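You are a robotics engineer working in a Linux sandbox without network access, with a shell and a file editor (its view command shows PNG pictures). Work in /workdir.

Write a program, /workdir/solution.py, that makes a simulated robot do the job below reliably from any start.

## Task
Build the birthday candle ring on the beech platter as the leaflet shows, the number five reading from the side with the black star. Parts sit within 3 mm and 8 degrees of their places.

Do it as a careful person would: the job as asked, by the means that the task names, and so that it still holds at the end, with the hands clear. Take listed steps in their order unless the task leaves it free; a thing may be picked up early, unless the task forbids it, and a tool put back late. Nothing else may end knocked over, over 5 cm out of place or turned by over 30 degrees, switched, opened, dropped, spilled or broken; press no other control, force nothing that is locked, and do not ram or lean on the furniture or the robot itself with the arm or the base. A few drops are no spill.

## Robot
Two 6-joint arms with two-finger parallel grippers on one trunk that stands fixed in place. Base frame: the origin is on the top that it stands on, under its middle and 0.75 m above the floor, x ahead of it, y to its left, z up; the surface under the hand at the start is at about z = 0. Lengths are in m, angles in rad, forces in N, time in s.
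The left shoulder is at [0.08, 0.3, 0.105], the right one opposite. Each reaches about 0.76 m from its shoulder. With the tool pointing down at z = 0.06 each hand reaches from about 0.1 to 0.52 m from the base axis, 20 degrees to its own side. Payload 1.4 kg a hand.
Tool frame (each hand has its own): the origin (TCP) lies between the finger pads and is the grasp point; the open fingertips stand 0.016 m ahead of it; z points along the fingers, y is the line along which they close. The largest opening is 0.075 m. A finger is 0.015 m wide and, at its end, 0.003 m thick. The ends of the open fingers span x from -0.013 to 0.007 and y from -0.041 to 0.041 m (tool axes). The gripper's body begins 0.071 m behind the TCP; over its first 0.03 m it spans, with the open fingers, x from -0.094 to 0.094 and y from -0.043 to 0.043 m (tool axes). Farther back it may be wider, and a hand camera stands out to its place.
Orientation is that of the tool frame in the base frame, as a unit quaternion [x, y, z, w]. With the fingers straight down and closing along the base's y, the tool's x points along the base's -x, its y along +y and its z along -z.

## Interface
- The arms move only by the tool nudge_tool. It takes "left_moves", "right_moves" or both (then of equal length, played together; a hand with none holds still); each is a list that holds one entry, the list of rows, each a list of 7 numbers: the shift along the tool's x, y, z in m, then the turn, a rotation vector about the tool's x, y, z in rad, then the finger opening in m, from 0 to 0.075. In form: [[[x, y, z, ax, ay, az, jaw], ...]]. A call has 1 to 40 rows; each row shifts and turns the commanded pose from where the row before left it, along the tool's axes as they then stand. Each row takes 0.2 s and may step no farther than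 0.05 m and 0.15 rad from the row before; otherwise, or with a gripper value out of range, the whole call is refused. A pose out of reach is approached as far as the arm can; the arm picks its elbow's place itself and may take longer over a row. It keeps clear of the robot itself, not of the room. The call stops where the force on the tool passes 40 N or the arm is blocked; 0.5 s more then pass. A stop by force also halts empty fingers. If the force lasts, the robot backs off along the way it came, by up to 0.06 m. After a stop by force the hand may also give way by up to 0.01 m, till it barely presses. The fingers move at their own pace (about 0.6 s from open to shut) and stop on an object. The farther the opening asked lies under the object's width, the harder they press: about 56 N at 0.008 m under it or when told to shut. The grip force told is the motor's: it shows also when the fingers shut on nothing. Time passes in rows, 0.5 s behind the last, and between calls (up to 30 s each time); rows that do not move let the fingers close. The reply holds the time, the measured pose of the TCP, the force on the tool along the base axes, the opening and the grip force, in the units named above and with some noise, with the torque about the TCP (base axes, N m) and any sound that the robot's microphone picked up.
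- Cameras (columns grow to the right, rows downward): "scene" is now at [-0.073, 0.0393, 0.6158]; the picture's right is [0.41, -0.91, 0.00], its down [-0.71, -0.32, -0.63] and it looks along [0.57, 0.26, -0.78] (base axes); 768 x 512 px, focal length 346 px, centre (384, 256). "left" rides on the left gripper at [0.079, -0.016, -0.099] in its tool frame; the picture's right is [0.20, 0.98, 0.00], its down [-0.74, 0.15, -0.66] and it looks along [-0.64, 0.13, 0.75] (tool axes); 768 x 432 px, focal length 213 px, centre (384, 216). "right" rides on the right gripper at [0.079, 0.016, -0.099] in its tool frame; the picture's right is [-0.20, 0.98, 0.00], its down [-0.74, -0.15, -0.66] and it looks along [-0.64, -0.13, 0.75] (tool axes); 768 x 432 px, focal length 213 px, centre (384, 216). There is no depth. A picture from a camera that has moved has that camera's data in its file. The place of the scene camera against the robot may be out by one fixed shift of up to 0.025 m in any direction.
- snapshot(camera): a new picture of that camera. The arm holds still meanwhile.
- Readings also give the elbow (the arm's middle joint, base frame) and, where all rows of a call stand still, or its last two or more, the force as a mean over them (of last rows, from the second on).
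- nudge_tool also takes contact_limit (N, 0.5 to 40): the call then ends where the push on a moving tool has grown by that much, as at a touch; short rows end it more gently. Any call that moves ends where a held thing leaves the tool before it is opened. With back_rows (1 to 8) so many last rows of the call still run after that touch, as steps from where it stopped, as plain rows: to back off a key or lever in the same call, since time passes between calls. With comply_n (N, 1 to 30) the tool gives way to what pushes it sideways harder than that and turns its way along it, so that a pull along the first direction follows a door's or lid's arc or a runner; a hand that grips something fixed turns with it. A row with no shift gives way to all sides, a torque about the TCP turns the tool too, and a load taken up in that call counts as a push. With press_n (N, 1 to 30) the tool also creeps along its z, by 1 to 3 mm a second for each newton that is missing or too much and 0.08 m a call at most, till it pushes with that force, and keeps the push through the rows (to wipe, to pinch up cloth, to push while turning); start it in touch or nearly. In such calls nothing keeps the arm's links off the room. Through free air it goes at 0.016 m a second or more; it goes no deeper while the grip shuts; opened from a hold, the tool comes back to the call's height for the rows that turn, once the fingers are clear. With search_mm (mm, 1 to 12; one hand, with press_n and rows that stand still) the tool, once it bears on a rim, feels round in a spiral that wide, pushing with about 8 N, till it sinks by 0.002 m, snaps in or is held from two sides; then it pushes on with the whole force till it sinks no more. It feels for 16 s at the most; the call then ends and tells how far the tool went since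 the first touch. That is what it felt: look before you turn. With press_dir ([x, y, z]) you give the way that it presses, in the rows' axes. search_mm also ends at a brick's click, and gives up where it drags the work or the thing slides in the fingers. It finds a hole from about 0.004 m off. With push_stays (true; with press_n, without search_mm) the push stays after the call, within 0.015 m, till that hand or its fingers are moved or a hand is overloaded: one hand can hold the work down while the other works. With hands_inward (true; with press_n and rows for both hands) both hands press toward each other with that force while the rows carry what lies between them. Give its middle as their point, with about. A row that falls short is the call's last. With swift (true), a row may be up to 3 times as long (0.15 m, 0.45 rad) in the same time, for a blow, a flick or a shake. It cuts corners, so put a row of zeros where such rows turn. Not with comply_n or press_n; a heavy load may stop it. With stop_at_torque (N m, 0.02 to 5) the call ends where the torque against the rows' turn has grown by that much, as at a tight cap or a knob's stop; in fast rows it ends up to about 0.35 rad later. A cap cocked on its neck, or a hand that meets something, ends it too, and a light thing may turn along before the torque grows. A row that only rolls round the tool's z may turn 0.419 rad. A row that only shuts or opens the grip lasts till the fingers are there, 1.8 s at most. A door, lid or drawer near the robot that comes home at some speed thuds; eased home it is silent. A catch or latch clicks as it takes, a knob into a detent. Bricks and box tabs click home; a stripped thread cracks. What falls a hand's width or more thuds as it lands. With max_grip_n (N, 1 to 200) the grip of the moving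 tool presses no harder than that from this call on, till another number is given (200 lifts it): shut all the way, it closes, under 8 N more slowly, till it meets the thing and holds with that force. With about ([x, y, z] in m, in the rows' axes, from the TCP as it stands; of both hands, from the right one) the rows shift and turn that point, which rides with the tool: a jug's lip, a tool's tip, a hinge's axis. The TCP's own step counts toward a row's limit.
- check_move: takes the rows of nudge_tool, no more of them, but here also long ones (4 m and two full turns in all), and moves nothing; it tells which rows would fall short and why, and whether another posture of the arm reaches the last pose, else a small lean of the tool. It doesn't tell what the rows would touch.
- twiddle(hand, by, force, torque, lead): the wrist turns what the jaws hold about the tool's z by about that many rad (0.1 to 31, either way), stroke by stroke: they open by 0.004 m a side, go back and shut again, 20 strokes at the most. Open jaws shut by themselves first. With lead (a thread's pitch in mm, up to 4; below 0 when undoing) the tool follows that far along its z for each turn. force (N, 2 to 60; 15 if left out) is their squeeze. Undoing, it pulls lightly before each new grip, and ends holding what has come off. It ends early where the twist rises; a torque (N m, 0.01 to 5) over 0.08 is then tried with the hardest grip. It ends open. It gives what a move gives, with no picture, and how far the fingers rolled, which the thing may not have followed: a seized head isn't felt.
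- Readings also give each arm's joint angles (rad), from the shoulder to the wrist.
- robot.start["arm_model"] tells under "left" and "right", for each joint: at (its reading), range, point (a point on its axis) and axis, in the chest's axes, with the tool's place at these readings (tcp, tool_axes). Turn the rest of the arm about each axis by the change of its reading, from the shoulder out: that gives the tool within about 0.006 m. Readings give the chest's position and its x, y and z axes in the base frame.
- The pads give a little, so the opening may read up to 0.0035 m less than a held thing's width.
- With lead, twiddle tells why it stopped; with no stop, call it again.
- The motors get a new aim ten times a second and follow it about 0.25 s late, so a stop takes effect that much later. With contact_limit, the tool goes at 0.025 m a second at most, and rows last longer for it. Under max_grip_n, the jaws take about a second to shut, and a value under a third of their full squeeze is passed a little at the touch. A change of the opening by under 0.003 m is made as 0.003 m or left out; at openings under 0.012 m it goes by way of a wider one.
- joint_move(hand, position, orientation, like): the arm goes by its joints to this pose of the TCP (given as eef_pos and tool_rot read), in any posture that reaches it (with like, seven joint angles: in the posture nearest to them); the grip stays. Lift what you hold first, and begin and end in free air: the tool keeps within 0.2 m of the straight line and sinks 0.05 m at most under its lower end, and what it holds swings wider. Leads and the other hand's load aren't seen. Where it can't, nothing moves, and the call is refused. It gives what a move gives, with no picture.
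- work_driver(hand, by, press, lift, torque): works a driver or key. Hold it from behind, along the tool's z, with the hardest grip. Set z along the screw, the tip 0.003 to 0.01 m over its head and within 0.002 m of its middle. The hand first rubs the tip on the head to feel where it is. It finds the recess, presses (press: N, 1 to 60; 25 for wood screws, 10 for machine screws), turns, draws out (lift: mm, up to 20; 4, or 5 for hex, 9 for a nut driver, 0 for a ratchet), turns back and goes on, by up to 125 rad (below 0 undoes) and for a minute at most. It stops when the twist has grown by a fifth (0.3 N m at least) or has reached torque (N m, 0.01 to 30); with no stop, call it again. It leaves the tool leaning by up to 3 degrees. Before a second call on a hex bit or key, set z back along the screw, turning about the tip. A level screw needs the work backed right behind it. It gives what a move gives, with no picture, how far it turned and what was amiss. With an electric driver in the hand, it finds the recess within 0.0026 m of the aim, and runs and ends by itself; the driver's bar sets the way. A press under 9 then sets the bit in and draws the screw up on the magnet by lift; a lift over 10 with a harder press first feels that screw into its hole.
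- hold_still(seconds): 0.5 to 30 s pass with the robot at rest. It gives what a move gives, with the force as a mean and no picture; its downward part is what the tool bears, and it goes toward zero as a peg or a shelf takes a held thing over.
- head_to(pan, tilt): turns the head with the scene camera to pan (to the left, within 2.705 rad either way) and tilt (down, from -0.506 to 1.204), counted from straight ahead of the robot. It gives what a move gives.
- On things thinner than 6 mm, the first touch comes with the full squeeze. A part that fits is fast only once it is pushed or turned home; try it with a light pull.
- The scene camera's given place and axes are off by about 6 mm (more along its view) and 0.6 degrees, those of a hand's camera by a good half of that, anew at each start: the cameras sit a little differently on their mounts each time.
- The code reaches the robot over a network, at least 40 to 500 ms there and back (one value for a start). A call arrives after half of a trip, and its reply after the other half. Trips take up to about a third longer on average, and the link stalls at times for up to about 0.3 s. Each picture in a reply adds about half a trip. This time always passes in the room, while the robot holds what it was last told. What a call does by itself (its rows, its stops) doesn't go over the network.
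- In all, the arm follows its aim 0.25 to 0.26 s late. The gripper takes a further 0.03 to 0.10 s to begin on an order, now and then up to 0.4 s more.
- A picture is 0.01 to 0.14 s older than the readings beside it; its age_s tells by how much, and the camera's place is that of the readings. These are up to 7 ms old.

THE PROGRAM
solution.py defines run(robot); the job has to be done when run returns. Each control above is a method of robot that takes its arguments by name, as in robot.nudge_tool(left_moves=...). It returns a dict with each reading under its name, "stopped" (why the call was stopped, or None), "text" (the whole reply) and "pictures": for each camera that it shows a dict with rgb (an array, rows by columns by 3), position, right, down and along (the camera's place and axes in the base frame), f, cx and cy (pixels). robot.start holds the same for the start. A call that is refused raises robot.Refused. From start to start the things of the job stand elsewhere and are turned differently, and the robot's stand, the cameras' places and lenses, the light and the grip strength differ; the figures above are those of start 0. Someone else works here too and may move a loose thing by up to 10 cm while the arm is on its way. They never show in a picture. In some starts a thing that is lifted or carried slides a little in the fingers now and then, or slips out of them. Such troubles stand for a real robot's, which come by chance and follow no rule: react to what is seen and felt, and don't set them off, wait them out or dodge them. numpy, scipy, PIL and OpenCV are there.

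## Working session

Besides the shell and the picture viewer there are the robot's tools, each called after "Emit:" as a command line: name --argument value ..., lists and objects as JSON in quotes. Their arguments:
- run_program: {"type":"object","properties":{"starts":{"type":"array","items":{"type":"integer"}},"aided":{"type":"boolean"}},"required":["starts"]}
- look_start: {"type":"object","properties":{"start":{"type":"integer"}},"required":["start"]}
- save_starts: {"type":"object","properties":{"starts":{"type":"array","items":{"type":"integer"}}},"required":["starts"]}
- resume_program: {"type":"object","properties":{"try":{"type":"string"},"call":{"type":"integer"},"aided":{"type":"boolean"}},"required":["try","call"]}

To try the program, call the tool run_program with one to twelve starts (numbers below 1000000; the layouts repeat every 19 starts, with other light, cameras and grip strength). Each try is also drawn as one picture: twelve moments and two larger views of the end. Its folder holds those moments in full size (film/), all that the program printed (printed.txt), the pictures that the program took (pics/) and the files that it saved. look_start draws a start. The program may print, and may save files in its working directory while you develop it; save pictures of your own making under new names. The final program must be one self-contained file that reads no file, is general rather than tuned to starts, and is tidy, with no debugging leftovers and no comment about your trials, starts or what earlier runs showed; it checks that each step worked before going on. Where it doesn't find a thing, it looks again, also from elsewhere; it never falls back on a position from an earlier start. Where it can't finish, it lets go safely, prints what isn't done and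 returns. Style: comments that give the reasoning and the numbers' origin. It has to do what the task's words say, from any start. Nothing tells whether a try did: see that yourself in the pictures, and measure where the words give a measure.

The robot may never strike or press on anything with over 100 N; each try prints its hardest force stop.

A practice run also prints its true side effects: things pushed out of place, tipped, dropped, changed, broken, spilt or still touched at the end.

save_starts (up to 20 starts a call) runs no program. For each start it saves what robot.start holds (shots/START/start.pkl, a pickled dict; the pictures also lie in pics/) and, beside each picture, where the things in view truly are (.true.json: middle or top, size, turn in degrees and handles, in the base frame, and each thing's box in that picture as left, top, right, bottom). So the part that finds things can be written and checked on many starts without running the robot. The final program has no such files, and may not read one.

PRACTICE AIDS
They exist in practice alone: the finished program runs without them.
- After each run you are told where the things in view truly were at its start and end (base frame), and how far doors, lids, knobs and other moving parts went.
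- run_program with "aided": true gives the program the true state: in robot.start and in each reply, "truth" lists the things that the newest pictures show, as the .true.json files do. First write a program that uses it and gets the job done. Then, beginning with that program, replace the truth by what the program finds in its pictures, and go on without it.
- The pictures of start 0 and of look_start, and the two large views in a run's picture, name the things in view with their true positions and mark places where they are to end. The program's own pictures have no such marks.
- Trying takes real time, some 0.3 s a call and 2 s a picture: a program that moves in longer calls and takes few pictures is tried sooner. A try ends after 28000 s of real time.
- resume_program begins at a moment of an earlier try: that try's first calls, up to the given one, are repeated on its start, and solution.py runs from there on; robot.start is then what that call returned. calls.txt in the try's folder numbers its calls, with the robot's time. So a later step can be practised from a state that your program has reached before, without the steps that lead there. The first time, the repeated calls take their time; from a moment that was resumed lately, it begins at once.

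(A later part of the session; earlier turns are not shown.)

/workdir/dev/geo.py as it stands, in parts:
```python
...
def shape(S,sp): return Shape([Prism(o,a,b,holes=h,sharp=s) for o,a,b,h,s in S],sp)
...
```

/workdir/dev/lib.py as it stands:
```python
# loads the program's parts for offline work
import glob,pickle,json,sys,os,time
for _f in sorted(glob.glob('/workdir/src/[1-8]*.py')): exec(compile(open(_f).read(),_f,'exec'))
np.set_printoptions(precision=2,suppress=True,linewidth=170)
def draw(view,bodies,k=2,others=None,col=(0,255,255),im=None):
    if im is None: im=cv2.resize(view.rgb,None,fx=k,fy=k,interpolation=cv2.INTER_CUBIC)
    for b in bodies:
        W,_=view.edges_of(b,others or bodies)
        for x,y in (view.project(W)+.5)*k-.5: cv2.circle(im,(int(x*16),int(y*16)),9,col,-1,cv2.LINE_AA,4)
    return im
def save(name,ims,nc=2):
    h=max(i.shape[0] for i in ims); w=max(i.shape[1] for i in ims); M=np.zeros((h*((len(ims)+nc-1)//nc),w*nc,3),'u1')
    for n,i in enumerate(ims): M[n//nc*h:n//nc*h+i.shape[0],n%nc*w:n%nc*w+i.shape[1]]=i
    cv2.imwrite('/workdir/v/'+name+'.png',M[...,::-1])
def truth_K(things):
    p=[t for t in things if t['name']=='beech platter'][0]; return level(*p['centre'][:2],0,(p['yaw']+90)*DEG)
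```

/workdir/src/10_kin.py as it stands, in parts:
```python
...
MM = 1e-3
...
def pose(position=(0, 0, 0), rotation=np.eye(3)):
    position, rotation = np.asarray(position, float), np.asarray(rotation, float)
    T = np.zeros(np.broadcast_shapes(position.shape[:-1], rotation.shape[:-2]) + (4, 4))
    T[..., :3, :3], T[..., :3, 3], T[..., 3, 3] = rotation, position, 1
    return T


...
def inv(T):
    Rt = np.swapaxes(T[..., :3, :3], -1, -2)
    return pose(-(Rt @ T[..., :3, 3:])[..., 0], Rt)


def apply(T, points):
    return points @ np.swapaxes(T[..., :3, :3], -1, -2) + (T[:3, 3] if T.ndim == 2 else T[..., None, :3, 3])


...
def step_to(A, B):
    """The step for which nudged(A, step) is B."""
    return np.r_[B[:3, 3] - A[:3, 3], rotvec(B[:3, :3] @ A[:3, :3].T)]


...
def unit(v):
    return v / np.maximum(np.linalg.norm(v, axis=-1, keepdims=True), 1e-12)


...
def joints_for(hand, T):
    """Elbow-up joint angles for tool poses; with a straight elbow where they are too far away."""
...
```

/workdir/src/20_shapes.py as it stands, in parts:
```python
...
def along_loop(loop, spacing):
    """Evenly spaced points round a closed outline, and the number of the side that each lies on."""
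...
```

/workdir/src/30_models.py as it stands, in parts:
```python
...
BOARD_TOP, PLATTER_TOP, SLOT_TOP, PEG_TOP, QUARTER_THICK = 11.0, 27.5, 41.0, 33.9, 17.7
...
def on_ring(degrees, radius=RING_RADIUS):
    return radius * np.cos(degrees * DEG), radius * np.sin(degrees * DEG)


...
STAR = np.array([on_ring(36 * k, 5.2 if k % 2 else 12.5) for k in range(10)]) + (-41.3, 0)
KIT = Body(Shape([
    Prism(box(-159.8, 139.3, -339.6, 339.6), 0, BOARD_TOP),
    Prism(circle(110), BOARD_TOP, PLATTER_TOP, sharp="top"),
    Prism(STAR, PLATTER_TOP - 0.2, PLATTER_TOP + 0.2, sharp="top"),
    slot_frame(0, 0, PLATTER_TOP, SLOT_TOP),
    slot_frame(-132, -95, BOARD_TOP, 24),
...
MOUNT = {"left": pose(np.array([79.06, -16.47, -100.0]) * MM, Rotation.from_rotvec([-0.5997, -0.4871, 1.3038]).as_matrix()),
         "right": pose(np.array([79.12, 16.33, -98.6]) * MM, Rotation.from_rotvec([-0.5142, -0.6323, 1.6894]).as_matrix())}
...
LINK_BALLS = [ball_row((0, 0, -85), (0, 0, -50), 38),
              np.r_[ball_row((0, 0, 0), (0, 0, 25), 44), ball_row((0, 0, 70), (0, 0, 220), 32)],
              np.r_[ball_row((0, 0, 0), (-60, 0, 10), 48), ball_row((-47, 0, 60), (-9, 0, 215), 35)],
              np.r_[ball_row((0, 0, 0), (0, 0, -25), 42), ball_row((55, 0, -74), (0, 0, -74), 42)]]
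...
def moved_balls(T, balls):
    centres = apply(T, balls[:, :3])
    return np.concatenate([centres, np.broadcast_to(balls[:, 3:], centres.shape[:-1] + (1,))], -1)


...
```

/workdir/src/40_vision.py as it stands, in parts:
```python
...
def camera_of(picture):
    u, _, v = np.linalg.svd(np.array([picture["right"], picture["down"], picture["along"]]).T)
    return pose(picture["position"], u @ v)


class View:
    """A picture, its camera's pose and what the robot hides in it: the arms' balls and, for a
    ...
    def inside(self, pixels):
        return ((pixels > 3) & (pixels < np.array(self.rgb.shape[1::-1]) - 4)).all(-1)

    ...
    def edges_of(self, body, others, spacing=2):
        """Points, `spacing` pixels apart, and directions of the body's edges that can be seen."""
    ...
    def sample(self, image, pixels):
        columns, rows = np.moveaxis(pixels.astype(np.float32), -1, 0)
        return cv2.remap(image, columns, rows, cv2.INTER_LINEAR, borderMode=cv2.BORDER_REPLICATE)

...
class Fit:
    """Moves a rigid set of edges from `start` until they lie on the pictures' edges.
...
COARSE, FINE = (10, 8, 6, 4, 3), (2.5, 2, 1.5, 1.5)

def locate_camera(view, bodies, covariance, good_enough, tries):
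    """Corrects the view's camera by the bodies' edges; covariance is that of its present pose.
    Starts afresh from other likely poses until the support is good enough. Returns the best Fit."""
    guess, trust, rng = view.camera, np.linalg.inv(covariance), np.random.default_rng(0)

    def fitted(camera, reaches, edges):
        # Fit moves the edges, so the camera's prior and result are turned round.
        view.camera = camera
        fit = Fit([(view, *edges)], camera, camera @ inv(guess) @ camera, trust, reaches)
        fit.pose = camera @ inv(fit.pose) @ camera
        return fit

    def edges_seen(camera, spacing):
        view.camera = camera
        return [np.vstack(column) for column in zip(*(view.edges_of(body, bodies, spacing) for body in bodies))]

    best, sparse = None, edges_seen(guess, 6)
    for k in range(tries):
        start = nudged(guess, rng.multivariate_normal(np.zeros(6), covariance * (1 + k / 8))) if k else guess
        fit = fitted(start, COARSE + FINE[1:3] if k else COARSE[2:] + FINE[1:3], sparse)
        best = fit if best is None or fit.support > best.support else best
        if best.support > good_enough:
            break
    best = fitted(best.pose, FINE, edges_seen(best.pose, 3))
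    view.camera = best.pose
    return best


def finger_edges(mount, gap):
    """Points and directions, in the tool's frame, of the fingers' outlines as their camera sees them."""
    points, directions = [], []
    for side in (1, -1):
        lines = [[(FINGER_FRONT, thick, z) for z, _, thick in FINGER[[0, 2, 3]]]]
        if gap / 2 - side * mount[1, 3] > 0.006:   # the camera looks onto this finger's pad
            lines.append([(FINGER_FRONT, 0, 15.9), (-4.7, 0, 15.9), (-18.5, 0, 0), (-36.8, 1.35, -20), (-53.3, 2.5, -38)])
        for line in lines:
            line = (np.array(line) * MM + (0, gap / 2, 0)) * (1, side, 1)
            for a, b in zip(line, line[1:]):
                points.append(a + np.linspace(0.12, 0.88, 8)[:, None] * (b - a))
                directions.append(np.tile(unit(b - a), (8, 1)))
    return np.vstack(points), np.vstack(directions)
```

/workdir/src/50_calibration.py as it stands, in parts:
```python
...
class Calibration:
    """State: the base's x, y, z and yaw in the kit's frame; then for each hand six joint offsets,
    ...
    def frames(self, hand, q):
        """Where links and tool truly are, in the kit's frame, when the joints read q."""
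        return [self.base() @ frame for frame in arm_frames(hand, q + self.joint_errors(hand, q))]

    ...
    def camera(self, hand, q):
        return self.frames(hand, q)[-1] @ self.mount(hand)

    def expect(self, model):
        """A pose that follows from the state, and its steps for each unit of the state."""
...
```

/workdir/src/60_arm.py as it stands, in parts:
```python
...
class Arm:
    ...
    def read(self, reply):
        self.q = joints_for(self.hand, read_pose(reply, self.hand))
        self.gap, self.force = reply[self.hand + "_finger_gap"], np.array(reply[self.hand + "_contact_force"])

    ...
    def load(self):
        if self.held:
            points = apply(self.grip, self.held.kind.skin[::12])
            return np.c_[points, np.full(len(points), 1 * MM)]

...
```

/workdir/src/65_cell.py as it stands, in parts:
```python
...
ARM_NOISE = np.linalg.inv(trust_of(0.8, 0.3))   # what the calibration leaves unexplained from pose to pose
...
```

Emit:
run_program --starts '[30,31,32,33,34,35,36,37]' --aided true

```text
start 30: the program ran to its end; ended at 72 s after 21 calls; force stops 0; side effects: none; picture: runs/010_start30/film.png
truly, at the start (base frame, m): beech platter middle [0.304, 0.456, 0.026], turned -89.0 degrees; red ring quarter middle [0.359, 0.277, 0.02], turned 23.0 degrees; yellow ring quarter middle [0.394, 0.692, 0.02], turned -89.0 degrees; green ring quarter middle [0.314, 0.691, 0.02], turned -89.0 degrees; blue ring quarter middle [0.465, 0.17, 0.018], turned 16.0 degrees; candle cup middle [0.144, 0.559, 0.024], turned -152.0 degrees; birthday candle middle [0.24, 0.315, 0.047], turned -89.0 degrees; candle cup middle [0.115, 0.806, 0.013], turned -98.0 degrees; birthday candle middle [0.24,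 0.271, 0.047], turned -89.0 degrees; candle cup middle [0.164, 0.633, 0.024], turned -171.0 degrees; birthday candle middle [0.241, 0.227, 0.047], turned -89.0 degrees; candle cup middle [0.146, 0.746, 0.024], turned 99.0 degrees; birthday candle middle [0.241, 0.183, 0.047], turned -89.0 degrees; candle cup middle [0.104, 0.618, 0.013], turned -71.0 degrees; birthday candle middle [0.242, 0.139, 0.047], turned -89.0 degrees; heart figure middle [0.174, 0.285, 0.034], turned -89.0 degrees
truly, at the end (base frame, m): beech platter middle [0.304, 0.456, 0.026], turned -89.0 degrees; red ring quarter middle [0.359, 0.277, 0.02], turned 23.0 degrees; yellow ring quarter middle [0.394, 0.692, 0.02], turned -89.0 degrees; green ring quarter middle [0.314, 0.691, 0.02], turned -89.0 degrees; blue ring quarter middle [0.465, 0.17, 0.018], turned 16.0 degrees; birthday candle middle [0.24, 0.315, 0.047], turned -89.0 degrees; candle cup middle [0.115, 0.806, 0.013], turned -98.0 degrees; birthday candle middle [0.24, 0.271, 0.047], turned -89.0 degrees; candle cup middle [0.164, 0.633, 0.024], turned -171.0 degrees; birthday candle middle [0.241, 0.227, 0.047], turned -89.0 degrees; birthday candle middle [0.241, 0.183, 0.047], turned -89.0 degrees; candle cup middle [0.104, 0.618, 0.013], turned -71.0 degrees; birthday candle middle [0.242, 0.139, 0.047], turned -89.0 degrees; heart figure middle [0.174, 0.285, 0.034], turned -89.0 degrees; tree figure middle [0.175, 0.212, 0.038], turned -89.0 degrees; flower figure middle [0.176, 0.139, 0.036], turned -89.0 degrees

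start 31: the program ran to its end; ended at 68 s after 21 calls; force stops 0; side effects: none; picture: runs/010_start31/film.png
truly, at the start (base frame, m): beech platter middle [0.32, 0.371, 0.026], turned -90.0 degrees; red ring quarter middle [0.331, 0.136, 0.02], turned -90.0 degrees; yellow ring quarter middle [0.414, 0.605, 0.02], turned -90.0 degrees; green ring quarter middle [0.334, 0.606, 0.02], turned -90.0 degrees; blue ring quarter middle [0.411, 0.135, 0.02], turned -90.0 degrees; candle cup middle [0.073, 0.575, 0.013], turned 24.0 degrees; birthday candle middle [0.253, 0.231, 0.047], turned -90.0 degrees; candle cup middle [0.09, 0.621, 0.013], turned 57.0 degrees; birthday candle middle [0.253, 0.187, 0.047], turned -90.0 degrees; candle cup middle [0.145, 0.546, 0.013], turned -116.0 degrees; birthday candle middle [0.253, 0.143, 0.047], turned -90.0 degrees; candle cup middle [0.079, 0.452, 0.013], turned -154.0 degrees; birthday candle middle [0.252, 0.099, 0.047], turned -90.0 degrees; candle cup middle [0.18, 0.475, 0.024], turned -157.0 degrees; birthday candle middle [0.252, 0.055, 0.047], turned -90.0 degrees; heart figure middle [0.187, 0.202, 0.034], turned -90.0 degrees
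truly, at the end (base frame, m): beech platter middle [0.32, 0.371, 0.026], turned -90.0 degrees; red ring quarter middle [0.331, 0.136, 0.02], turned -90.0 degrees; green ring quarter middle [0.334, 0.606, 0.02], turned -90.0 degrees; blue ring quarter middle [0.411, 0.135, 0.02], turned -90.0 degrees; candle cup middle [0.073, 0.575, 0.013], turned 24.0 degrees; birthday candle middle [0.253, 0.231, 0.047], turned -90.0 degrees; candle cup middle [0.09, 0.621, 0.013], turned 57.0 degrees; birthday candle middle [0.253, 0.187, 0.047], turned -90.0 degrees; birthday candle middle [0.253, 0.143, 0.047], turned -90.0 degrees; candle cup middle [0.079, 0.452, 0.013], turned -154.0 degrees; birthday candle middle [0.252, 0.099, 0.047], turned -90.0 degrees; candle cup middle [0.18, 0.475, 0.024], turned -157.0 degrees; birthday candle middle [0.252, 0.055, 0.047], turned -90.0 degrees; heart figure middle [0.187, 0.202, 0.034], turned -90.0 degrees; tree figure middle [0.186, 0.129, 0.038], turned -90.0 degrees; flower figure middle [0.209, 0.062, 0.036], turned 93.0 degrees

start 32: the program ran to its end; ended at 58 s after 21 calls; force stops 0; side effects: none; picture: runs/010_start32/film.png
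truly, at the start (base frame, m): beech platter middle [0.3, 0.345, 0.026], turned -90.0 degrees; red ring quarter middle [0.313, 0.11, 0.02], turned -90.0 degrees; yellow ring quarter middle [0.393, 0.58, 0.02], turned -90.0 degrees; green ring quarter middle [0.313, 0.58, 0.02], turned -90.0 degrees; blue ring quarter middle [0.403, 0.101, 0.02], turned -107.0 degrees; candle cup middle [0.106, 0.671, 0.012], turned -91.0 degrees; birthday candle middle [0.234, 0.205, 0.047], turned -90.0 degrees; candle cup middle [0.1, 0.515, 0.013], turned 64.0 degrees; birthday candle middle [0.234, 0.161, 0.047], turned -90.0 degrees; candle cup middle [0.171, 0.714, 0.013], turned 132.0 degrees; birthday candle middle [0.234, 0.117, 0.047], turned -90.0 degrees; candle cup middle [0.123, 0.579, 0.013], turned -155.0 degrees; birthday candle middle [0.234, 0.073, 0.047], turned -90.0 degrees; candle cup middle [0.19, 0.447, 0.024], turned -90.0 degrees; birthday candle middle [0.234, 0.029, 0.047], turned -90.0 degrees; heart figure middle [0.168, 0.175, 0.034], turned -90.0 degrees
truly, at the end (base frame, m): beech platter middle [0.3, 0.345, 0.026], turned -90.0 degrees; yellow ring quarter middle [0.393, 0.58, 0.02], turned -90.0 degrees; green ring quarter middle [0.313, 0.58, 0.02], turned -90.0 degrees; candle cup middle [0.106, 0.671, 0.012], turned -91.0 degrees; birthday candle middle [0.234, 0.205, 0.047], turned -90.0 degrees; candle cup middle [0.1, 0.515, 0.013], turned 64.0 degrees; candle cup middle [0.171, 0.714, 0.013], turned 132.0 degrees; candle cup middle [0.123, 0.579, 0.013], turned -155.0 degrees; candle cup middle [0.19, 0.447, 0.024], turned -90.0 degrees; heart figure middle [0.168, 0.175, 0.034], turned -90.0 degrees; tree figure middle [0.168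, 0.102, 0.038], turned -90.0 degrees; spinner arrow middle [0.18, -0.558, 0.018], turned -90.0 degrees; red game wedge middle [0.287, -0.608, 0.025], turned -90.0 degrees; candle ring board middle [0.29, 0.345, 0.014], turned -90.0 degrees; spinner base middle [0.295, -0.78, 0.033], turned -90.0 degrees; blue game wedge middle [0.392, -0.608, 0.025], turned -90.0 degrees

start 33: the program ran to its end; ended at 60 s after 22 calls; force stops 0; side effects: none; picture: runs/010_start33/film.png
truly, at the start (base frame, m): beech platter middle [0.3, 0.445, 0.026], turned -90.0 degrees; red ring quarter middle [0.313, 0.21, 0.02], turned -90.0 degrees; yellow ring quarter middle [0.393, 0.68, 0.02], turned -90.0 degrees; green ring quarter middle [0.313, 0.68, 0.02], turned -90.0 degrees; blue ring quarter middle [0.472, 0.184, 0.017], turned -7.0 degrees; candle cup middle [0.08, 0.68, 0.013], turned -23.0 degrees; birthday candle middle [0.234, 0.305, 0.047], turned -90.0 degrees; candle cup middle [0.07, 0.624, 0.013], turned -157.0 degrees; birthday candle middle [0.234, 0.261, 0.047], turned -90.0 degrees; candle cup middle [0.108, 0.768, 0.012], turned -90.0 degrees; birthday candle middle [0.234, 0.217, 0.047], turned -90.0 degrees; candle cup middle [0.155, 0.625, 0.024], turned -161.0 degrees; birthday candle middle [0.234, 0.173, 0.047], turned -90.0 degrees; candle cup middle [0.122, 0.573, 0.013], turned 121.0 degrees; birthday candle middle [0.234, 0.129, 0.047], turned -90.0 degrees; heart figure middle [0.168, 0.275, 0.034], turned -90.0 degrees
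truly, at the end (base frame, m): beech platter middle [0.3, 0.445, 0.026], turned -90.0 degrees; red ring quarter middle [0.313, 0.21, 0.02], turned -90.0 degrees; yellow ring quarter middle [0.393, 0.68, 0.02], turned -90.0 degrees; green ring quarter middle [0.313, 0.68, 0.02], turned -90.0 degrees; candle cup middle [0.08, 0.68, 0.013], turned -23.0 degrees; birthday candle middle [0.234, 0.305, 0.047], turned -90.0 degrees; candle cup middle [0.07, 0.624, 0.013], turned -157.0 degrees; birthday candle middle [0.234, 0.261, 0.047], turned -90.0 degrees; candle cup middle [0.108, 0.768, 0.012], turned -90.0 degrees; birthday candle middle [0.234, 0.217, 0.047], turned -90.0 degrees; candle cup middle [0.155, 0.625, 0.024], turned -161.0 degrees; candle cup middle [0.122, 0.573, 0.013], turned 121.0 degrees; heart figure middle [0.168, 0.275, 0.034], turned -90.0 degrees; tree figure middle [0.168, 0.202, 0.038], turned -90.0 degrees; flower figure middle [0.168, 0.129, 0.036], turned -90.0 degrees; number five middle [0.168, 0.35, 0.05], turned -90.0 degrees

start 34: the program ran to its end; ended at 66 s after 22 calls; force stops 0; side effects: none; picture: runs/010_start34/film.png
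truly, at the start (base frame, m): beech platter middle [0.305, 0.451, 0.026], turned -90.0 degrees; red ring quarter middle [0.319, 0.216, 0.02], turned -90.0 degrees; yellow ring quarter middle [0.396, 0.686, 0.02], turned -90.0 degrees; green ring quarter middle [0.316, 0.686, 0.02], turned -90.0 degrees; blue ring quarter middle [0.43, 0.222, 0.02], turned -99.0 degrees; candle cup middle [0.153, 0.686, 0.024], turned 174.0 degrees; birthday candle middle [0.24, 0.31, 0.047], turned -90.0 degrees; candle cup middle [0.119, 0.623, 0.013], turned 5.0 degrees; birthday candle middle [0.241, 0.266, 0.047], turned -90.0 degrees; candle cup middle [0.102, 0.766, 0.013], turned 139.0 degrees; birthday candle middle [0.241, 0.222, 0.047], turned -90.0 degrees; candle cup middle [0.087, 0.711, 0.013], turned -178.0 degrees; birthday candle middle [0.241, 0.178, 0.047], turned -90.0 degrees; candle cup middle [0.148, 0.571, 0.024], turned -107.0 degrees; birthday candle middle [0.241, 0.134, 0.047], turned -90.0 degrees; heart figure middle [0.174, 0.28, 0.034], turned -90.0 degrees
truly, at the end (base frame, m): beech platter middle [0.305, 0.451, 0.026], turned -90.0 degrees; red ring quarter middle [0.319, 0.216, 0.02], turned -90.0 degrees; yellow ring quarter middle [0.396, 0.686, 0.02], turned -90.0 degrees; green ring quarter middle [0.316, 0.686, 0.02], turned -90.0 degrees; blue ring quarter middle [0.43, 0.222, 0.02], turned -99.0 degrees; candle cup middle [0.153, 0.686, 0.024], turned 174.0 degrees; birthday candle middle [0.24, 0.31, 0.047], turned -90.0 degrees; candle cup middle [0.119, 0.623, 0.013], turned 5.0 degrees; birthday candle middle [0.241, 0.266, 0.047], turned -90.0 degrees; candle cup middle [0.102, 0.766, 0.013], turned 139.0 degrees; birthday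 candle middle [0.241, 0.222, 0.047], turned -90.0 degrees; candle cup middle [0.087, 0.711, 0.013], turned -178.0 degrees; birthday candle middle [0.241, 0.178, 0.047], turned -90.0 degrees; candle cup middle [0.148, 0.571, 0.024], turned -107.0 degrees; heart figure middle [0.174, 0.28, 0.034], turned -90.0 degrees; tree figure middle [0.175, 0.207, 0.038], turned -90.0 degrees

start 35: the program ran to its end; ended at 63 s after 21 calls; force stops 0; side effects: none; picture: runs/010_start35/film.png
truly, at the start (base frame, m): beech platter middle [0.3, 0.345, 0.026], turned -90.0 degrees; red ring quarter middle [0.304, 0.086, 0.02], turned 88.0 degrees; yellow ring quarter middle [0.393, 0.58, 0.02], turned -90.0 degrees; green ring quarter middle [0.313, 0.58, 0.02], turned -90.0 degrees; blue ring quarter middle [0.393, 0.11, 0.02], turned -90.0 degrees; candle cup middle [0.117, 0.559, 0.012], turned -90.0 degrees; birthday candle middle [0.234, 0.205, 0.047], turned -90.0 degrees; candle cup middle [0.11, 0.628, 0.013], turned 4.0 degrees; birthday candle middle [0.234, 0.161, 0.047], turned -90.0 degrees; candle cup middle [0.146, 0.713, 0.012], turned 179.0 degrees; birthday candle middle [0.234, 0.117, 0.047], turned -90.0 degrees; candle cup middle [0.154, 0.49, 0.024], turned -57.0 degrees; birthday candle middle [0.234, 0.073, 0.047], turned -90.0 degrees; candle cup middle [0.459, 0.33, 0.013], turned -68.0 degrees; birthday candle middle [0.234, 0.029, 0.047], turned -90.0 degrees; heart figure middle [0.168, 0.175, 0.034], turned -90.0 degrees
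truly, at the end (base frame, m): beech platter middle [0.3, 0.345, 0.026], turned -90.0 degrees; red ring quarter middle [0.304, 0.086, 0.02], turned 88.0 degrees; yellow ring quarter middle [0.393, 0.58, 0.02], turned -90.0 degrees; green ring quarter middle [0.313, 0.58, 0.02], turned -90.0 degrees; blue ring quarter middle [0.393, 0.11, 0.02], turned -90.0 degrees; candle cup middle [0.117, 0.559, 0.012], turned -90.0 degrees; birthday candle middle [0.234, 0.205, 0.047], turned -90.0 degrees; candle cup middle [0.11, 0.628, 0.013], turned 4.0 degrees; birthday candle middle [0.234, 0.161, 0.047], turned -90.0 degrees; birthday candle middle [0.234, 0.117, 0.047], turned -90.0 degrees; candle cup middle [0.154, 0.49, 0.024], turned -57.0 degrees; birthday candle middle [0.234, 0.073, 0.047], turned -90.0 degrees; candle cup middle [0.459, 0.33, 0.013], turned -68.0 degrees; birthday candle middle [0.234, 0.029, 0.047], turned -90.0 degrees; heart figure middle [0.168, 0.175, 0.034], turned -90.0 degrees; tree figure middle [0.168, 0.102, 0.038], turned -90.0 degrees

start 36: the program ran to its end; ended at 71 s after 21 calls; force stops 0; side effects: none; picture: runs/010_start36/film.png
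truly, at the start (base frame, m): beech platter middle [0.311, 0.355, 0.026], turned -90.0 degrees; red ring quarter middle [0.343, 0.156, 0.02], turned -11.0 degrees; yellow ring quarter middle [0.405, 0.589, 0.02], turned -90.0 degrees; green ring quarter middle [0.325, 0.589, 0.02], turned -90.0 degrees; blue ring quarter middle [0.458, 0.064, 0.019], turned -3.0 degrees; candle cup middle [0.168, 0.594, 0.024], turned 94.0 degrees; birthday candle middle [0.244, 0.215, 0.047], turned -90.0 degrees; candle cup middle [0.156, 0.504, 0.024], turned 4.0 degrees; birthday candle middle [0.244, 0.171, 0.047], turned -90.0 degrees; candle cup middle [0.142, 0.648, 0.013], turned -165.0 degrees; birthday candle middle [0.243, 0.127, 0.047], turned -90.0 degrees; candle cup middle [0.078, 0.584, 0.013], turned 105.0 degrees; birthday candle middle [0.243, 0.083, 0.047], turned -90.0 degrees; candle cup middle [0.088, 0.538, 0.013], turned -161.0 degrees; birthday candle middle [0.243, 0.039, 0.047], turned -90.0 degrees; heart figure middle [0.178, 0.185, 0.034], turned -90.0 degrees
truly, at the end (base frame, m): beech platter middle [0.311, 0.355, 0.026], turned -90.0 degrees; yellow ring quarter middle [0.405, 0.589, 0.02], turned -90.0 degrees; green ring quarter middle [0.325, 0.589, 0.02], turned -90.0 degrees; candle cup middle [0.168, 0.594, 0.024], turned 94.0 degrees; birthday candle middle [0.244, 0.215, 0.047], turned -90.0 degrees; candle cup middle [0.156, 0.504, 0.024], turned 4.0 degrees; candle cup middle [0.142, 0.648, 0.013], turned -165.0 degrees; candle cup middle [0.078, 0.584, 0.013], turned 105.0 degrees; candle cup middle [0.088, 0.538, 0.013], turned -161.0 degrees; heart figure middle [0.178, 0.185, 0.034], turned -90.0 degrees; spinner arrow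 middle [0.18, -0.558, 0.018], turned -90.0 degrees; orange game wedge middle [0.287, -0.512, 0.025], turned -90.0 degrees; red game wedge middle [0.287, -0.608, 0.025], turned -90.0 degrees; candle ring board middle [0.301, 0.355, 0.014], turned -90.0 degrees; purple game wedge middle [0.392, -0.512, 0.025], turned -90.0 degrees; spinner base middle [0.295, -0.78, 0.033], turned -90.0 degrees

start 37: the program ran to its end; ended at 64 s after 22 calls; force stops 0; side effects: none; picture: runs/010_start37/film.png
truly, at the start (base frame, m): beech platter middle [0.3, 0.345, 0.026], turned -90.0 degrees; red ring quarter middle [0.313, 0.11, 0.02], turned -90.0 degrees; yellow ring quarter middle [0.393, 0.58, 0.02], turned -90.0 degrees; green ring quarter middle [0.313, 0.58, 0.02], turned -90.0 degrees; blue ring quarter middle [0.393, 0.11, 0.02], turned -90.0 degrees; candle cup middle [0.114, 0.643, 0.013], turned 63.0 degrees; birthday candle middle [0.234, 0.205, 0.047], turned -90.0 degrees; candle cup middle [0.159, 0.588, 0.024], turned 60.0 degrees; birthday candle middle [0.234, 0.161, 0.047], turned -90.0 degrees; candle cup middle [0.107, 0.568, 0.013], turned -174.0 degrees; birthday candle middle [0.234, 0.117, 0.047], turned -90.0 degrees; candle cup middle [0.136, 0.693, 0.013], turned -91.0 degrees; birthday candle middle [0.234, 0.073, 0.047], turned -90.0 degrees; candle cup middle [0.148, 0.472, 0.024], turned -26.0 degrees; birthday candle middle [0.234, 0.029, 0.047], turned -90.0 degrees; heart figure middle [0.168, 0.175, 0.034], turned -90.0 degrees
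truly, at the end (base frame, m): beech platter middle [0.3, 0.345, 0.026], turned -90.0 degrees; red ring quarter middle [0.313, 0.11, 0.02], turned -90.0 degrees; yellow ring quarter middle [0.393, 0.58, 0.02], turned -90.0 degrees; green ring quarter middle [0.313, 0.58, 0.02], turned -90.0 degrees; blue ring quarter middle [0.393, 0.11, 0.02], turned -90.0 degrees; candle cup middle [0.114, 0.643, 0.013], turned 63.0 degrees; birthday candle middle [0.234, 0.205, 0.047], turned -90.0 degrees; birthday candle middle [0.234, 0.161, 0.047], turned -90.0 degrees; candle cup middle [0.107, 0.568, 0.013], turned -174.0 degrees; birthday candle middle [0.234, 0.117, 0.047], turned -90.0 degrees; candle cup middle [0.136, 0.693, 0.013], turned -91.0 degrees; birthday candle middle [0.234, 0.073, 0.047], turned -90.0 degrees; candle cup middle [0.148, 0.472, 0.024], turned -26.0 degrees; birthday candle middle [0.234, 0.029, 0.047], turned -90.0 degrees; heart figure middle [0.168, 0.175, 0.034], turned -90.0 degrees; tree figure middle [0.168, 0.102, 0.038], turned -90.0 degrees
```

```bash
cd /workdir; for d in runs/009* runs/010*; do echo $d $(grep -c False $d/out.txt) $(head -1 $d/out.txt | cut -c1-90) '|' $(grep mount $d/out.txt | cut -c1-70); grep -A3 Trace $d/out.txt; done; cat runs/010_start30/out.txt; python3 - <<'E'
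import pickle
D=pickle.load(open('/workdir/runs/010_start30/survey.pkl','rb'))
print(len(D['views']),D['views'][1].keys(),len(D['truth'])); print(D['truth'][5])
E
```

```text
runs/009_start21 0 kit [-307.69 -369.65 0. -21.4 ] true [-321.34 -360.45] 1.9272927050000002 | mount 0.9357660935590901 [-0.82 1.43 0.53 2.32 -3.56 -2.37]
runs/009_start22 0 kit [-291.22 -358.15 0. 5.34] true [-300. -345.] 1.195141338 | mount 0.9413007463014343 [-3.39 2.57 3.68 -2.59 -3.95 -1.98]
runs/009_start23 0 kit [-293.71 -342.15 0. 9.9 ] true [-305.88 -353.39] 1.3358423179999999 | mount 0.9138013881122384 [ 0.64 -4.84 -3.09 -1.14 -8.08 1.13]
runs/009_start24 4 kit [-315.6 -440.42 0. -0.7 ] true [-300. -445.] 1.2165571020000001 | mount 0.8618469555079753 [-0.92 0.06 2.13 5.48 0.35 -4.38]
runs/009_start25 6 kit [-315.05 -364.68 0. 37.87] true [-307.42 -365.95] 1.223376074 | mount 0.8777823367111531 [ 2.18 3.96 0.35 0.2 1.19 -3.4 ]
runs/009_start26 4 kit [-302.84 -36.44 0. -10.81] true [-300. -45.] 1.558233934 | mount 0.501826964736827 [ 2.27 1.07 -4.22 -0.22 -1.86 -1.85]
runs/009_start27 0 kit [-281.1 -453.19 0. 0.18] true [-300. -445.] 1.3317802200000002 | mount 0.9247661986792699 [ 7.99 -3.07 -2.38 -2.72 2.36 -3.28]
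runs/009_start28 0 kit [-304.37 -356.57 0. -9.44] true [-312.11 -347.61] 1.527005615 | mount 0.8881905622755895 [ 2.46 -4.76 -0.98 4.05 -6.94 -1.23]
runs/009_start29 2 kit [-303.6 -331.78 0. 3.78] true [-300. -345.] 1.589200769 | mount 0.9228089696341798 [ 1.92 2.53 -0.36 -0.63 1.07 -0.81]
runs/010_start30 7 kit [-296.07 -438.93 0. -10.18] true [-311.91 -450.63] 1.669470355 | mount 0.9334956030688899 [-6.24 -0.03 5.72 1.54 -0.45 -0.08]
runs/010_start31 6 kit [-329.81 -360.23 0. 7.95] true [-320. -371.] 1.614818106 | mount 0.8294593947846871 [ 0.63 -1.59 -0.09 -2.45 -0.16 2.32]
runs/010_start32 0 kit [-304.58 -349.68 0. -2.39] true [-300. -345.] 1.407755046 | mount 0.9002879710725943 [ 4.09 -1.48 -0.77 -5.07 -6.33 -1.59]
runs/010_start33 1 kit [-304.07 -454.48 0. 6.57] true [-300. -445.] 1.398049645 | mount 0.941556610441601 [ 1.13 -2.01 3.93 1.46 -3.32 0.04]
runs/010_start34 3 kit [-320.2 -433.99 0. 0.51] true [-305. -451.] 1.38094362 | mount 0.9089875981435801 [ 4.89 0.39 -5.35 2.18 0.29 -3.09]
runs/010_start35 0 kit [-287.07 -324.51 0. 6.84] true [-300. -345.] 1.785354979 | mount 0.9484112162145775 [ 6. -0.82 -4.44 -3.15 -4.33 -1.14]
runs/010_start36 2 kit [-324.37 -365.32 0. 12.67] true [-311. -355.] 1.067122382 | mount 0.878332793862743 [-4.54 4.49 2.7 -0.54 0.13 -1.77]
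runs/010_start37 1 kit [-307.21 -358.21 0. 4.05] true [-300. -345.] 1.6632652780000001 | mount 0.9397068382869058 [ 3.45 2.13 -2.21 -1.44 -0.16 -1.29]
kit [-296.07 -438.93    0.    -10.18] true [-311.91 -450.63] 1.669470355
0 [ 1.38 -0.58  2.24  1.44 -0.42  1.13] False [0. 0. 0.] [0. 0. 0.] 0.7548102221366675 1.0 1.395969178
1 [-0.34 -0.23  1.92  1.44  0.29  0.45] False [0. 0. 0.] [0. 0. 0.] 0.5849874989556982 1.0 1.4246632830000001
2 [ 1.29 -0.55  2.16  1.1  -0.66 -0.92] False [0. 0. 0.] [0. 0. 0.] 0.47630657836492823 1.0 1.392871392
mount 0.9334956030688899 [-6.24 -0.03  5.72  1.54 -0.45 -0.08]
3 [ 1.22 -0.4   2.04  1.43 -0.35 -1.57] True [0. 0. 0.] [0. 0. 0.] 0.39904159953761226 1.0 1.3395283080000002
4 [-0.79 -0.28  1.98  1.31 -0.06  0.45] False [0. 0. 0.] [0. 0. 0.] 0.3389337360178332 1.0 1.4456541969999996
5 [ 0.48 -0.8   2.37  0.82  0.19  0.17] False [0. 0. 0.] [0. 0. 0.] 0.2884182157039767 1.0 0.8622617909999999
6 [ 1.41  0.09  1.92  1.24 -0.69  1.53] False [0. 0. 0.] [0. 0. 0.] 0.24467240924343336 1.0 1.1325255779999992
7 [-1.05 -0.42  2.09  1.48  0.44  1.62] False [0. 0. 0.] [0. 0. 0.] 0.21754987987082608 1.0 1.1086666349999987
[-307.35 -397.02    1.6     1.36] [[ 0.13 -0.18 -1.66 -0.31  0.73 -1.53]
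 [ 0.    0.04  0.08  0.6   1.    0.  ]
 [-6.2   0.09  5.68  2.13 -0.62  0.49]]
9 dict_keys(['rgb', 'f', 'centre', 'camera', 'balls', 'mount', 'gap', 'located']) 176
{'name': 'candle cup', 'centre': [0.144, 0.559, 0.024], 'size': [0.024, 0.024, 0.026], 'yaw': -152.0, 'tilt': 0, 'foot_top_z': [0.011, 0.037]}
```

```bash
cd /workdir; cat >> dev/lib.py <<'E'
def load_survey(start):
    D=pickle.load(open(glob.glob(f'/workdir/runs/0[01]*_start{start}/survey.pkl')[0],'rb')); vs=[]
    for d in D['views']:
        v=View(dict(rgb=d['rgb'],f=d['f'],cx=d['centre'][0]+.5,cy=d['centre'][1]+.5),d['camera'],d['balls'],d['mount'],d['gap']); v.located=d.get('located',True); vs.append(v)
    K=truth_K(D['truth']); things={}
    for t in D['truth']: things[(t['name'],*t['centre'])]=t
    return vs,K,list(things.values()),D['state']
E
cat > dev/t2.py <<'E'
exec(open('/workdir/dev/lib.py').read())
vs,K,things,st=load_survey(int(sys.argv[1]))
save('a',[draw(v,[KIT],1) for v in vs[:6]])
E
python3 dev/t2.py 30
```

```text
(no output)
```

View /workdir/v/a.png

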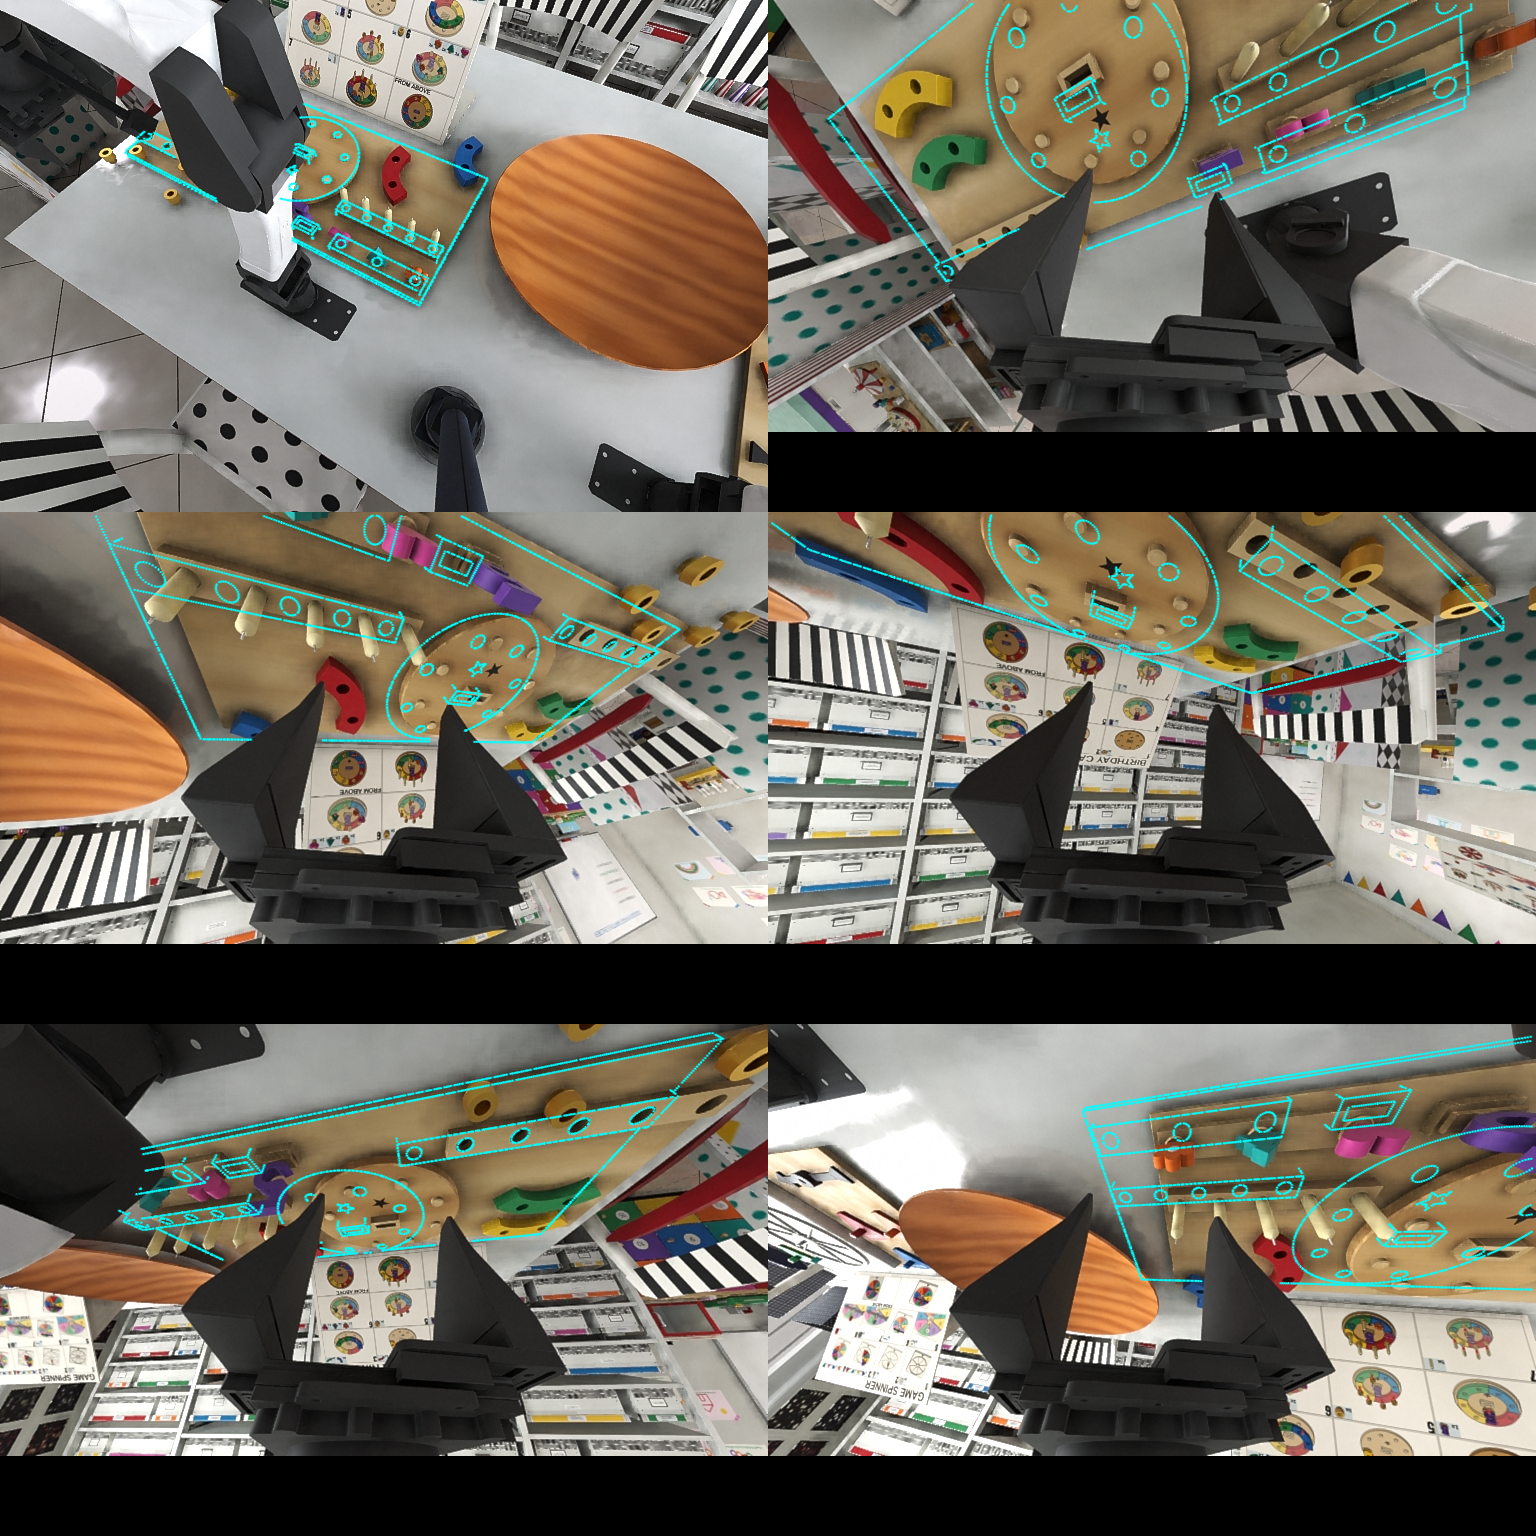

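```bash
cd /workdir; ls runs/010_start30 runs/010_start30/pics | head -50; cat runs/010_start30/pics/$(ls runs/010_start30/pics | grep left.json | sed -n 2p); cat runs/010_start30/calls.txt | cut -c1-150 | head -8
```

```text
runs/010_start30:
calls.txt
film
film.png
out.txt
pics
printed.txt
solution.py
survey.pkl

runs/010_start30/pics:
000_left.json
000_left.png
000_right.json
000_right.png
000_scene.json
000_scene.png
005_scene.json
005_scene.png
008_left.json
008_left.png
011_left.json
011_left.png
014_left.json
014_left.png
016_left.json
016_left.png
019_left.json
019_left.png
022_left.json
022_left.png
025_left.json
025_left.png
028_left.json
028_left.png
031_scene.json
031_scene.png
{"position": [0.2101, 0.3652, 0.2753], "right": [-0.3891, -0.9116, -0.1322], "down": [-0.8906, 0.3357, 0.3066], "along": [-0.2351, 0.237, -0.9426], "f": 213.4, "cx": 384.0, "cy": 216.0, "age_s": 0.035}1 5.7 s nudge_tool
2 11.4 s nudge_tool
3 11.6 s snapshot
4 17.2 s nudge_tool
5 17.4 s snapshot
6 25.5 s nudge_tool
7 25.7 s snapshot
8 31.2 s nudge_tool
```

```bash
cd /workdir; python3 - <<'E'
import re
s=open('src/40_vision.py').read()
a=s.index('def locate_camera'); b=s.index('def finger_edges')
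new='''def landmarks():
    """Pairs of points: just inside and just outside the board's rim, and beside and on the star."""
    loop = KIT.shape.prisms[0].loops[0]
    rim, side = along_loop(loop, 0.025)
    inward = unit(np.roll(loop, -1, 0) - loop)[side, ::-1] * (-1, 1)
    across = [(np.c_[rim + d * inward, np.full(len(rim), BOARD_TOP * MM)], np.c_[rim - d * inward, np.zeros(len(rim))])
              for d in (2 * MM, 9 * MM)]
    star = np.r_[STAR.mean(0), PLATTER_TOP] * MM
    beside = star + np.array([(*on_ring(a, 17), 0) for a in range(0, 360, 60)]) * MM
    return np.concatenate(across, 1), np.array([beside, np.tile(star, (6, 1))])


def likely_cameras(view, covariance, rng):
    """Poses, best first, under which the board's rim parts yellowish wood from grey and the star falls
    on black. That works from 40 pixels off, where the edges alone would lock onto the wrong neighbours."""
    rgb = np.log(cv2.GaussianBlur(view.rgb.astype(np.float32), (0, 0), 1.5) + 20)
    cues = [np.minimum(rgb[..., 1] - rgb[..., 2], 0.45), 2 * rgb.mean(2)]
    steps, root = np.zeros((1, 6)), np.linalg.cholesky(covariance)
    for spread in (1.5, 0.6, 0.4, 0.25, 0.15):   # each round scatters about the best of the round before
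        steps = steps[rng.integers(0, min(len(steps), 60), 1200)] + spread * rng.normal(size=(1200, 6))
        moves = steps @ root.T
        cameras = pose(view.eye + moves[:, :3], Rotation.from_rotvec(moves[:, 3:]).as_matrix() @ view.camera[:3, :3])
        merit = -0.25 * (steps ** 2).sum(1)
        for cue, pairs in zip(cues, landmarks()):
            local = np.array([apply(inv(cameras), points) for points in pairs])
            pixels = view.centre + view.f * local[..., :2] / np.maximum(local[..., 2:], 1e-4)
            merit += ((view.sample(cue, pixels[0]) - view.sample(cue, pixels[1])) * view.inside(pixels).all(0)).sum(1)
        order = np.argsort(-merit)
        steps = steps[order]
    return cameras[order]


def locate_camera(view, bodies, covariance, good_enough):
    """Corrects the view's camera by the bodies' edges; covariance is that of its present pose.
    Starts afresh from other likely poses until the support is good enough. Returns the best Fit."""
    guess, trust, rng = view.camera, np.linalg.inv(covariance), np.random.default_rng(0)

    def fitted(camera, reaches, spacing):
        view.camera = camera
        edges = [np.vstack(column) for column in zip(*(view.edges_of(body, bodies, spacing) for body in bodies))]
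        # Fit moves the edges, so the camera's prior and result are turned round.
        fit = Fit([(view, *edges)], camera, camera @ inv(guess) @ camera, trust, reaches)
        fit.pose, view.camera = camera @ inv(fit.pose) @ camera, guess
        return fit

    best = fitted(guess, COARSE[2:] + FINE[1:3], 5)
    for _ in range(3):
        if best.support < good_enough:
            fits = [fitted(start, COARSE[2:] + FINE[1:3], 5) for start in likely_cameras(view, covariance, rng)[:40:10]]
            best = max(best, *fits, key=lambda fit: fit.support)
    best = fitted(best.pose, FINE, 3)
    view.camera = best.pose
    return best


'''
open('src/40_vision.py','w').write(s[:a]+new+s[b:])
E
cat >> dev/lib.py <<'E'
def load_pics(d):
    out=[]
    for f in sorted(glob.glob(d+'/pics/*.json')):
        if f.endswith('true.json') or '/000_' in f: continue
        p=json.load(open(f)); p['rgb']=cv2.imread(f[:-4]+'png')[...,::-1].copy(); p['name']=f[:-5].split('_')[-1]; out.append(p)
    return out
E
cat > dev/t3.py <<'E'
# every hand view as a first view
exec(open('/workdir/dev/lib.py').read())
res={}
for st in map(int,sys.argv[2:]):
    vs,K,things,_=load_survey(st); pics=load_pics(glob.glob(f'runs/0[01]*_start{st}')[0])
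    base=vs[0].camera@inv(camera_of(pics[0])); out=[]; t=time.time()
    for v,p in zip(vs[1:9],pics[1:9]):
        cal=Calibration(base); h=p['name']; q=joints_for(h,camera_of(p)@inv(MOUNT[h]))
        T,H=cal.expect(lambda:cal.camera(h,q)); C=H@cal.covariance@H.T+4*ARM_NOISE
        balls=np.vstack([moved_balls(f,b) for f,b in zip(cal.frames(h,q),LINK_BALLS[:3])])
        w=View(p,T,balls,MOUNT[h]); fit=locate_camera(w,[KIT],C,.62); e=step_to(T,fit.pose)
        out.append((fit.support,fit.count,e@np.linalg.solve(C,e),q,fit.pose,fit.information,h))
    res[st]=(base,out); print(st,' '.join('%.2f/%4d/%2.0f'%o[:3] for o in out),round(time.time()-t))
pickle.dump(res,open(f'/tmp/first{sys.argv[1]}.pkl','wb'))
E
export OMP_NUM_THREADS=1 OPENBLAS_NUM_THREADS=1; python3 dev/t3.py a $(seq 19 28) > /tmp/a.txt & python3 dev/t3.py b $(seq 29 37) > /tmp/b.txt; wait; cat /tmp/a.txt /tmp/b.txt
```

```text
19 0.45/ 814/ 3 0.27/ 874/ 3 0.55/1592/ 3 0.56/1401/ 3 0.54/1529/ 3 0.65/1398/ 3 0.25/ 419/12 0.13/1093/ 4 11
20 0.68/1583/ 2 0.71/1429/ 2 0.67/ 994/ 2 0.63/1486/ 2 0.38/ 840/ 2 0.24/1348/ 1 0.73/1274/ 2 0.65/ 915/ 2 8
21 0.61/1413/ 5 0.25/ 981/ 4 0.25/ 971/ 3 0.64/ 898/ 5 0.56/1192/ 6 0.57/ 919/ 7 0.51/ 950/ 6 0.18/ 907/ 1 9
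22 0.64/1416/ 3 0.16/ 995/10 0.67/1222/ 4 0.29/ 934/ 2 0.68/1400/ 3 0.38/ 903/11 0.73/1274/ 3 0.60/1062/ 3 6
23 0.64/1382/ 4 0.63/1047/ 3 0.60/1007/ 4 0.66/1064/ 4 0.64/1352/ 4 0.63/1183/ 4 0.74/1217/ 2 0.72/1307/ 3 6
24 0.11/1456/ 7 0.15/ 873/ 0 0.67/1042/ 3 0.60/1539/ 3 0.72/ 849/ 3 0.15/1516/ 2 0.15/1299/ 2 0.54/1093/ 3 6
25 0.54/1441/ 1 0.26/1025/ 1 0.53/ 942/ 1 0.50/1047/ 1 0.11/ 930/ 4 0.49/1165/ 2 0.55/1085/ 1 0.63/1376/ 1 6
26 0.55/1535/ 2 0.13/ 752/ 7 0.10/ 986/ 2 0.31/ 808/ 1 0.56/1574/ 2 0.14/1111/ 9 0.55/1274/ 1 0.13/ 808/10 6
27 0.76/1358/ 3 0.79/1285/ 3 0.70/1235/ 2 0.74/ 941/ 2 0.72/ 822/ 2 0.72/1295/ 2 0.74/1110/ 3 0.56/ 937/ 2 3
28 0.70/1383/ 2 0.20/1041/ 4 0.65/ 998/ 1 0.64/1291/ 2 0.60/ 969/ 1 0.62/1215/ 2 0.65/1136/ 1 0.60/ 950/ 1 5
29 0.58/1461/ 5 0.15/1135/ 5 0.40/1064/ 3 0.63/1421/ 2 0.63/ 934/ 3 0.16/1195/ 2 0.65/1141/ 2 0.69/ 899/ 2 8
30 0.70/1349/ 6 0.64/1307/ 4 0.43/ 997/ 4 0.60/1387/ 4 0.52/1345/ 5 0.43/ 775/ 2 0.68/1338/ 5 0.39/1007/ 2 8
31 0.57/1671/ 4 0.12/1114/ 9 0.57/ 998/ 4 0.20/ 752/11 0.50/1611/ 4 0.15/1205/ 1 0.52/1089/ 3 0.43/1209/ 5 9
32 0.68/1343/ 1 0.27/ 983/ 2 0.64/1214/ 1 0.37/1244/ 3 0.65/ 942/ 1 0.65/1285/ 1 0.70/1247/ 2 0.20/ 874/ 5 5
33 0.70/1567/ 1 0.70/1408/ 1 0.72/ 991/ 1 0.63/1514/ 1 0.28/ 501/ 6 0.14/1454/ 8 0.13/1261/ 8 0.65/ 874/ 2 7
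34 0.13/1413/ 4 0.18/ 929/ 0 0.40/1046/ 3 0.60/1384/ 3 0.23/ 907/ 9 0.11/1559/ 4 0.53/1114/ 4 0.25/ 834/13 8
35 0.62/1416/ 7 0.21/ 994/ 0 0.71/1059/ 5 0.72/ 942/ 5 0.25/ 801/ 5 0.28/ 656/ 3 0.65/1046/ 5 0.16/ 884/14 5
36 0.64/1520/ 6 0.13/1131/ 8 0.66/1028/ 5 0.56/1473/ 6 0.16/1214/ 6 0.61/1450/ 7 0.73/1231/ 5 0.62/ 929/ 5 6
37 0.58/1458/ 2 0.15/1025/ 1 0.59/1289/ 3 0.72/1001/ 2 0.58/1531/ 2 0.51/1186/ 2 0.34/1109/ 1 0.51/1099/ 1 8
```

```bash
cd /workdir; cat > dev/t4.py <<'E'
exec(open('/workdir/dev/lib.py').read())
res={**pickle.load(open('/tmp/firsta.pkl','rb')),**pickle.load(open('/tmp/firstb.pkl','rb'))}
ims=[]
for st,i in [(24,0),(24,1),(34,0),(26,2),(33,5),(36,4)]:
    base,out=res[st]; p=load_pics(glob.glob(f'runs/0[01]*_start{st}')[0])[1+i]; h=p['name']; q=out[i][3]
    cal=Calibration(base); T,H=cal.expect(lambda:cal.camera(h,q)); C=H@cal.covariance@H.T+4*ARM_NOISE
    w=View(p,T,mount=MOUNT[h]); im=draw(w,[KIT],1,col=(255,0,0)); w.camera=likely_cameras(w,C,np.random.default_rng(0))[0]; ims.append(draw(w,[KIT],1,im=im))
save('a',ims)
E
python3 dev/t4.py
```

```text
(no output)
```

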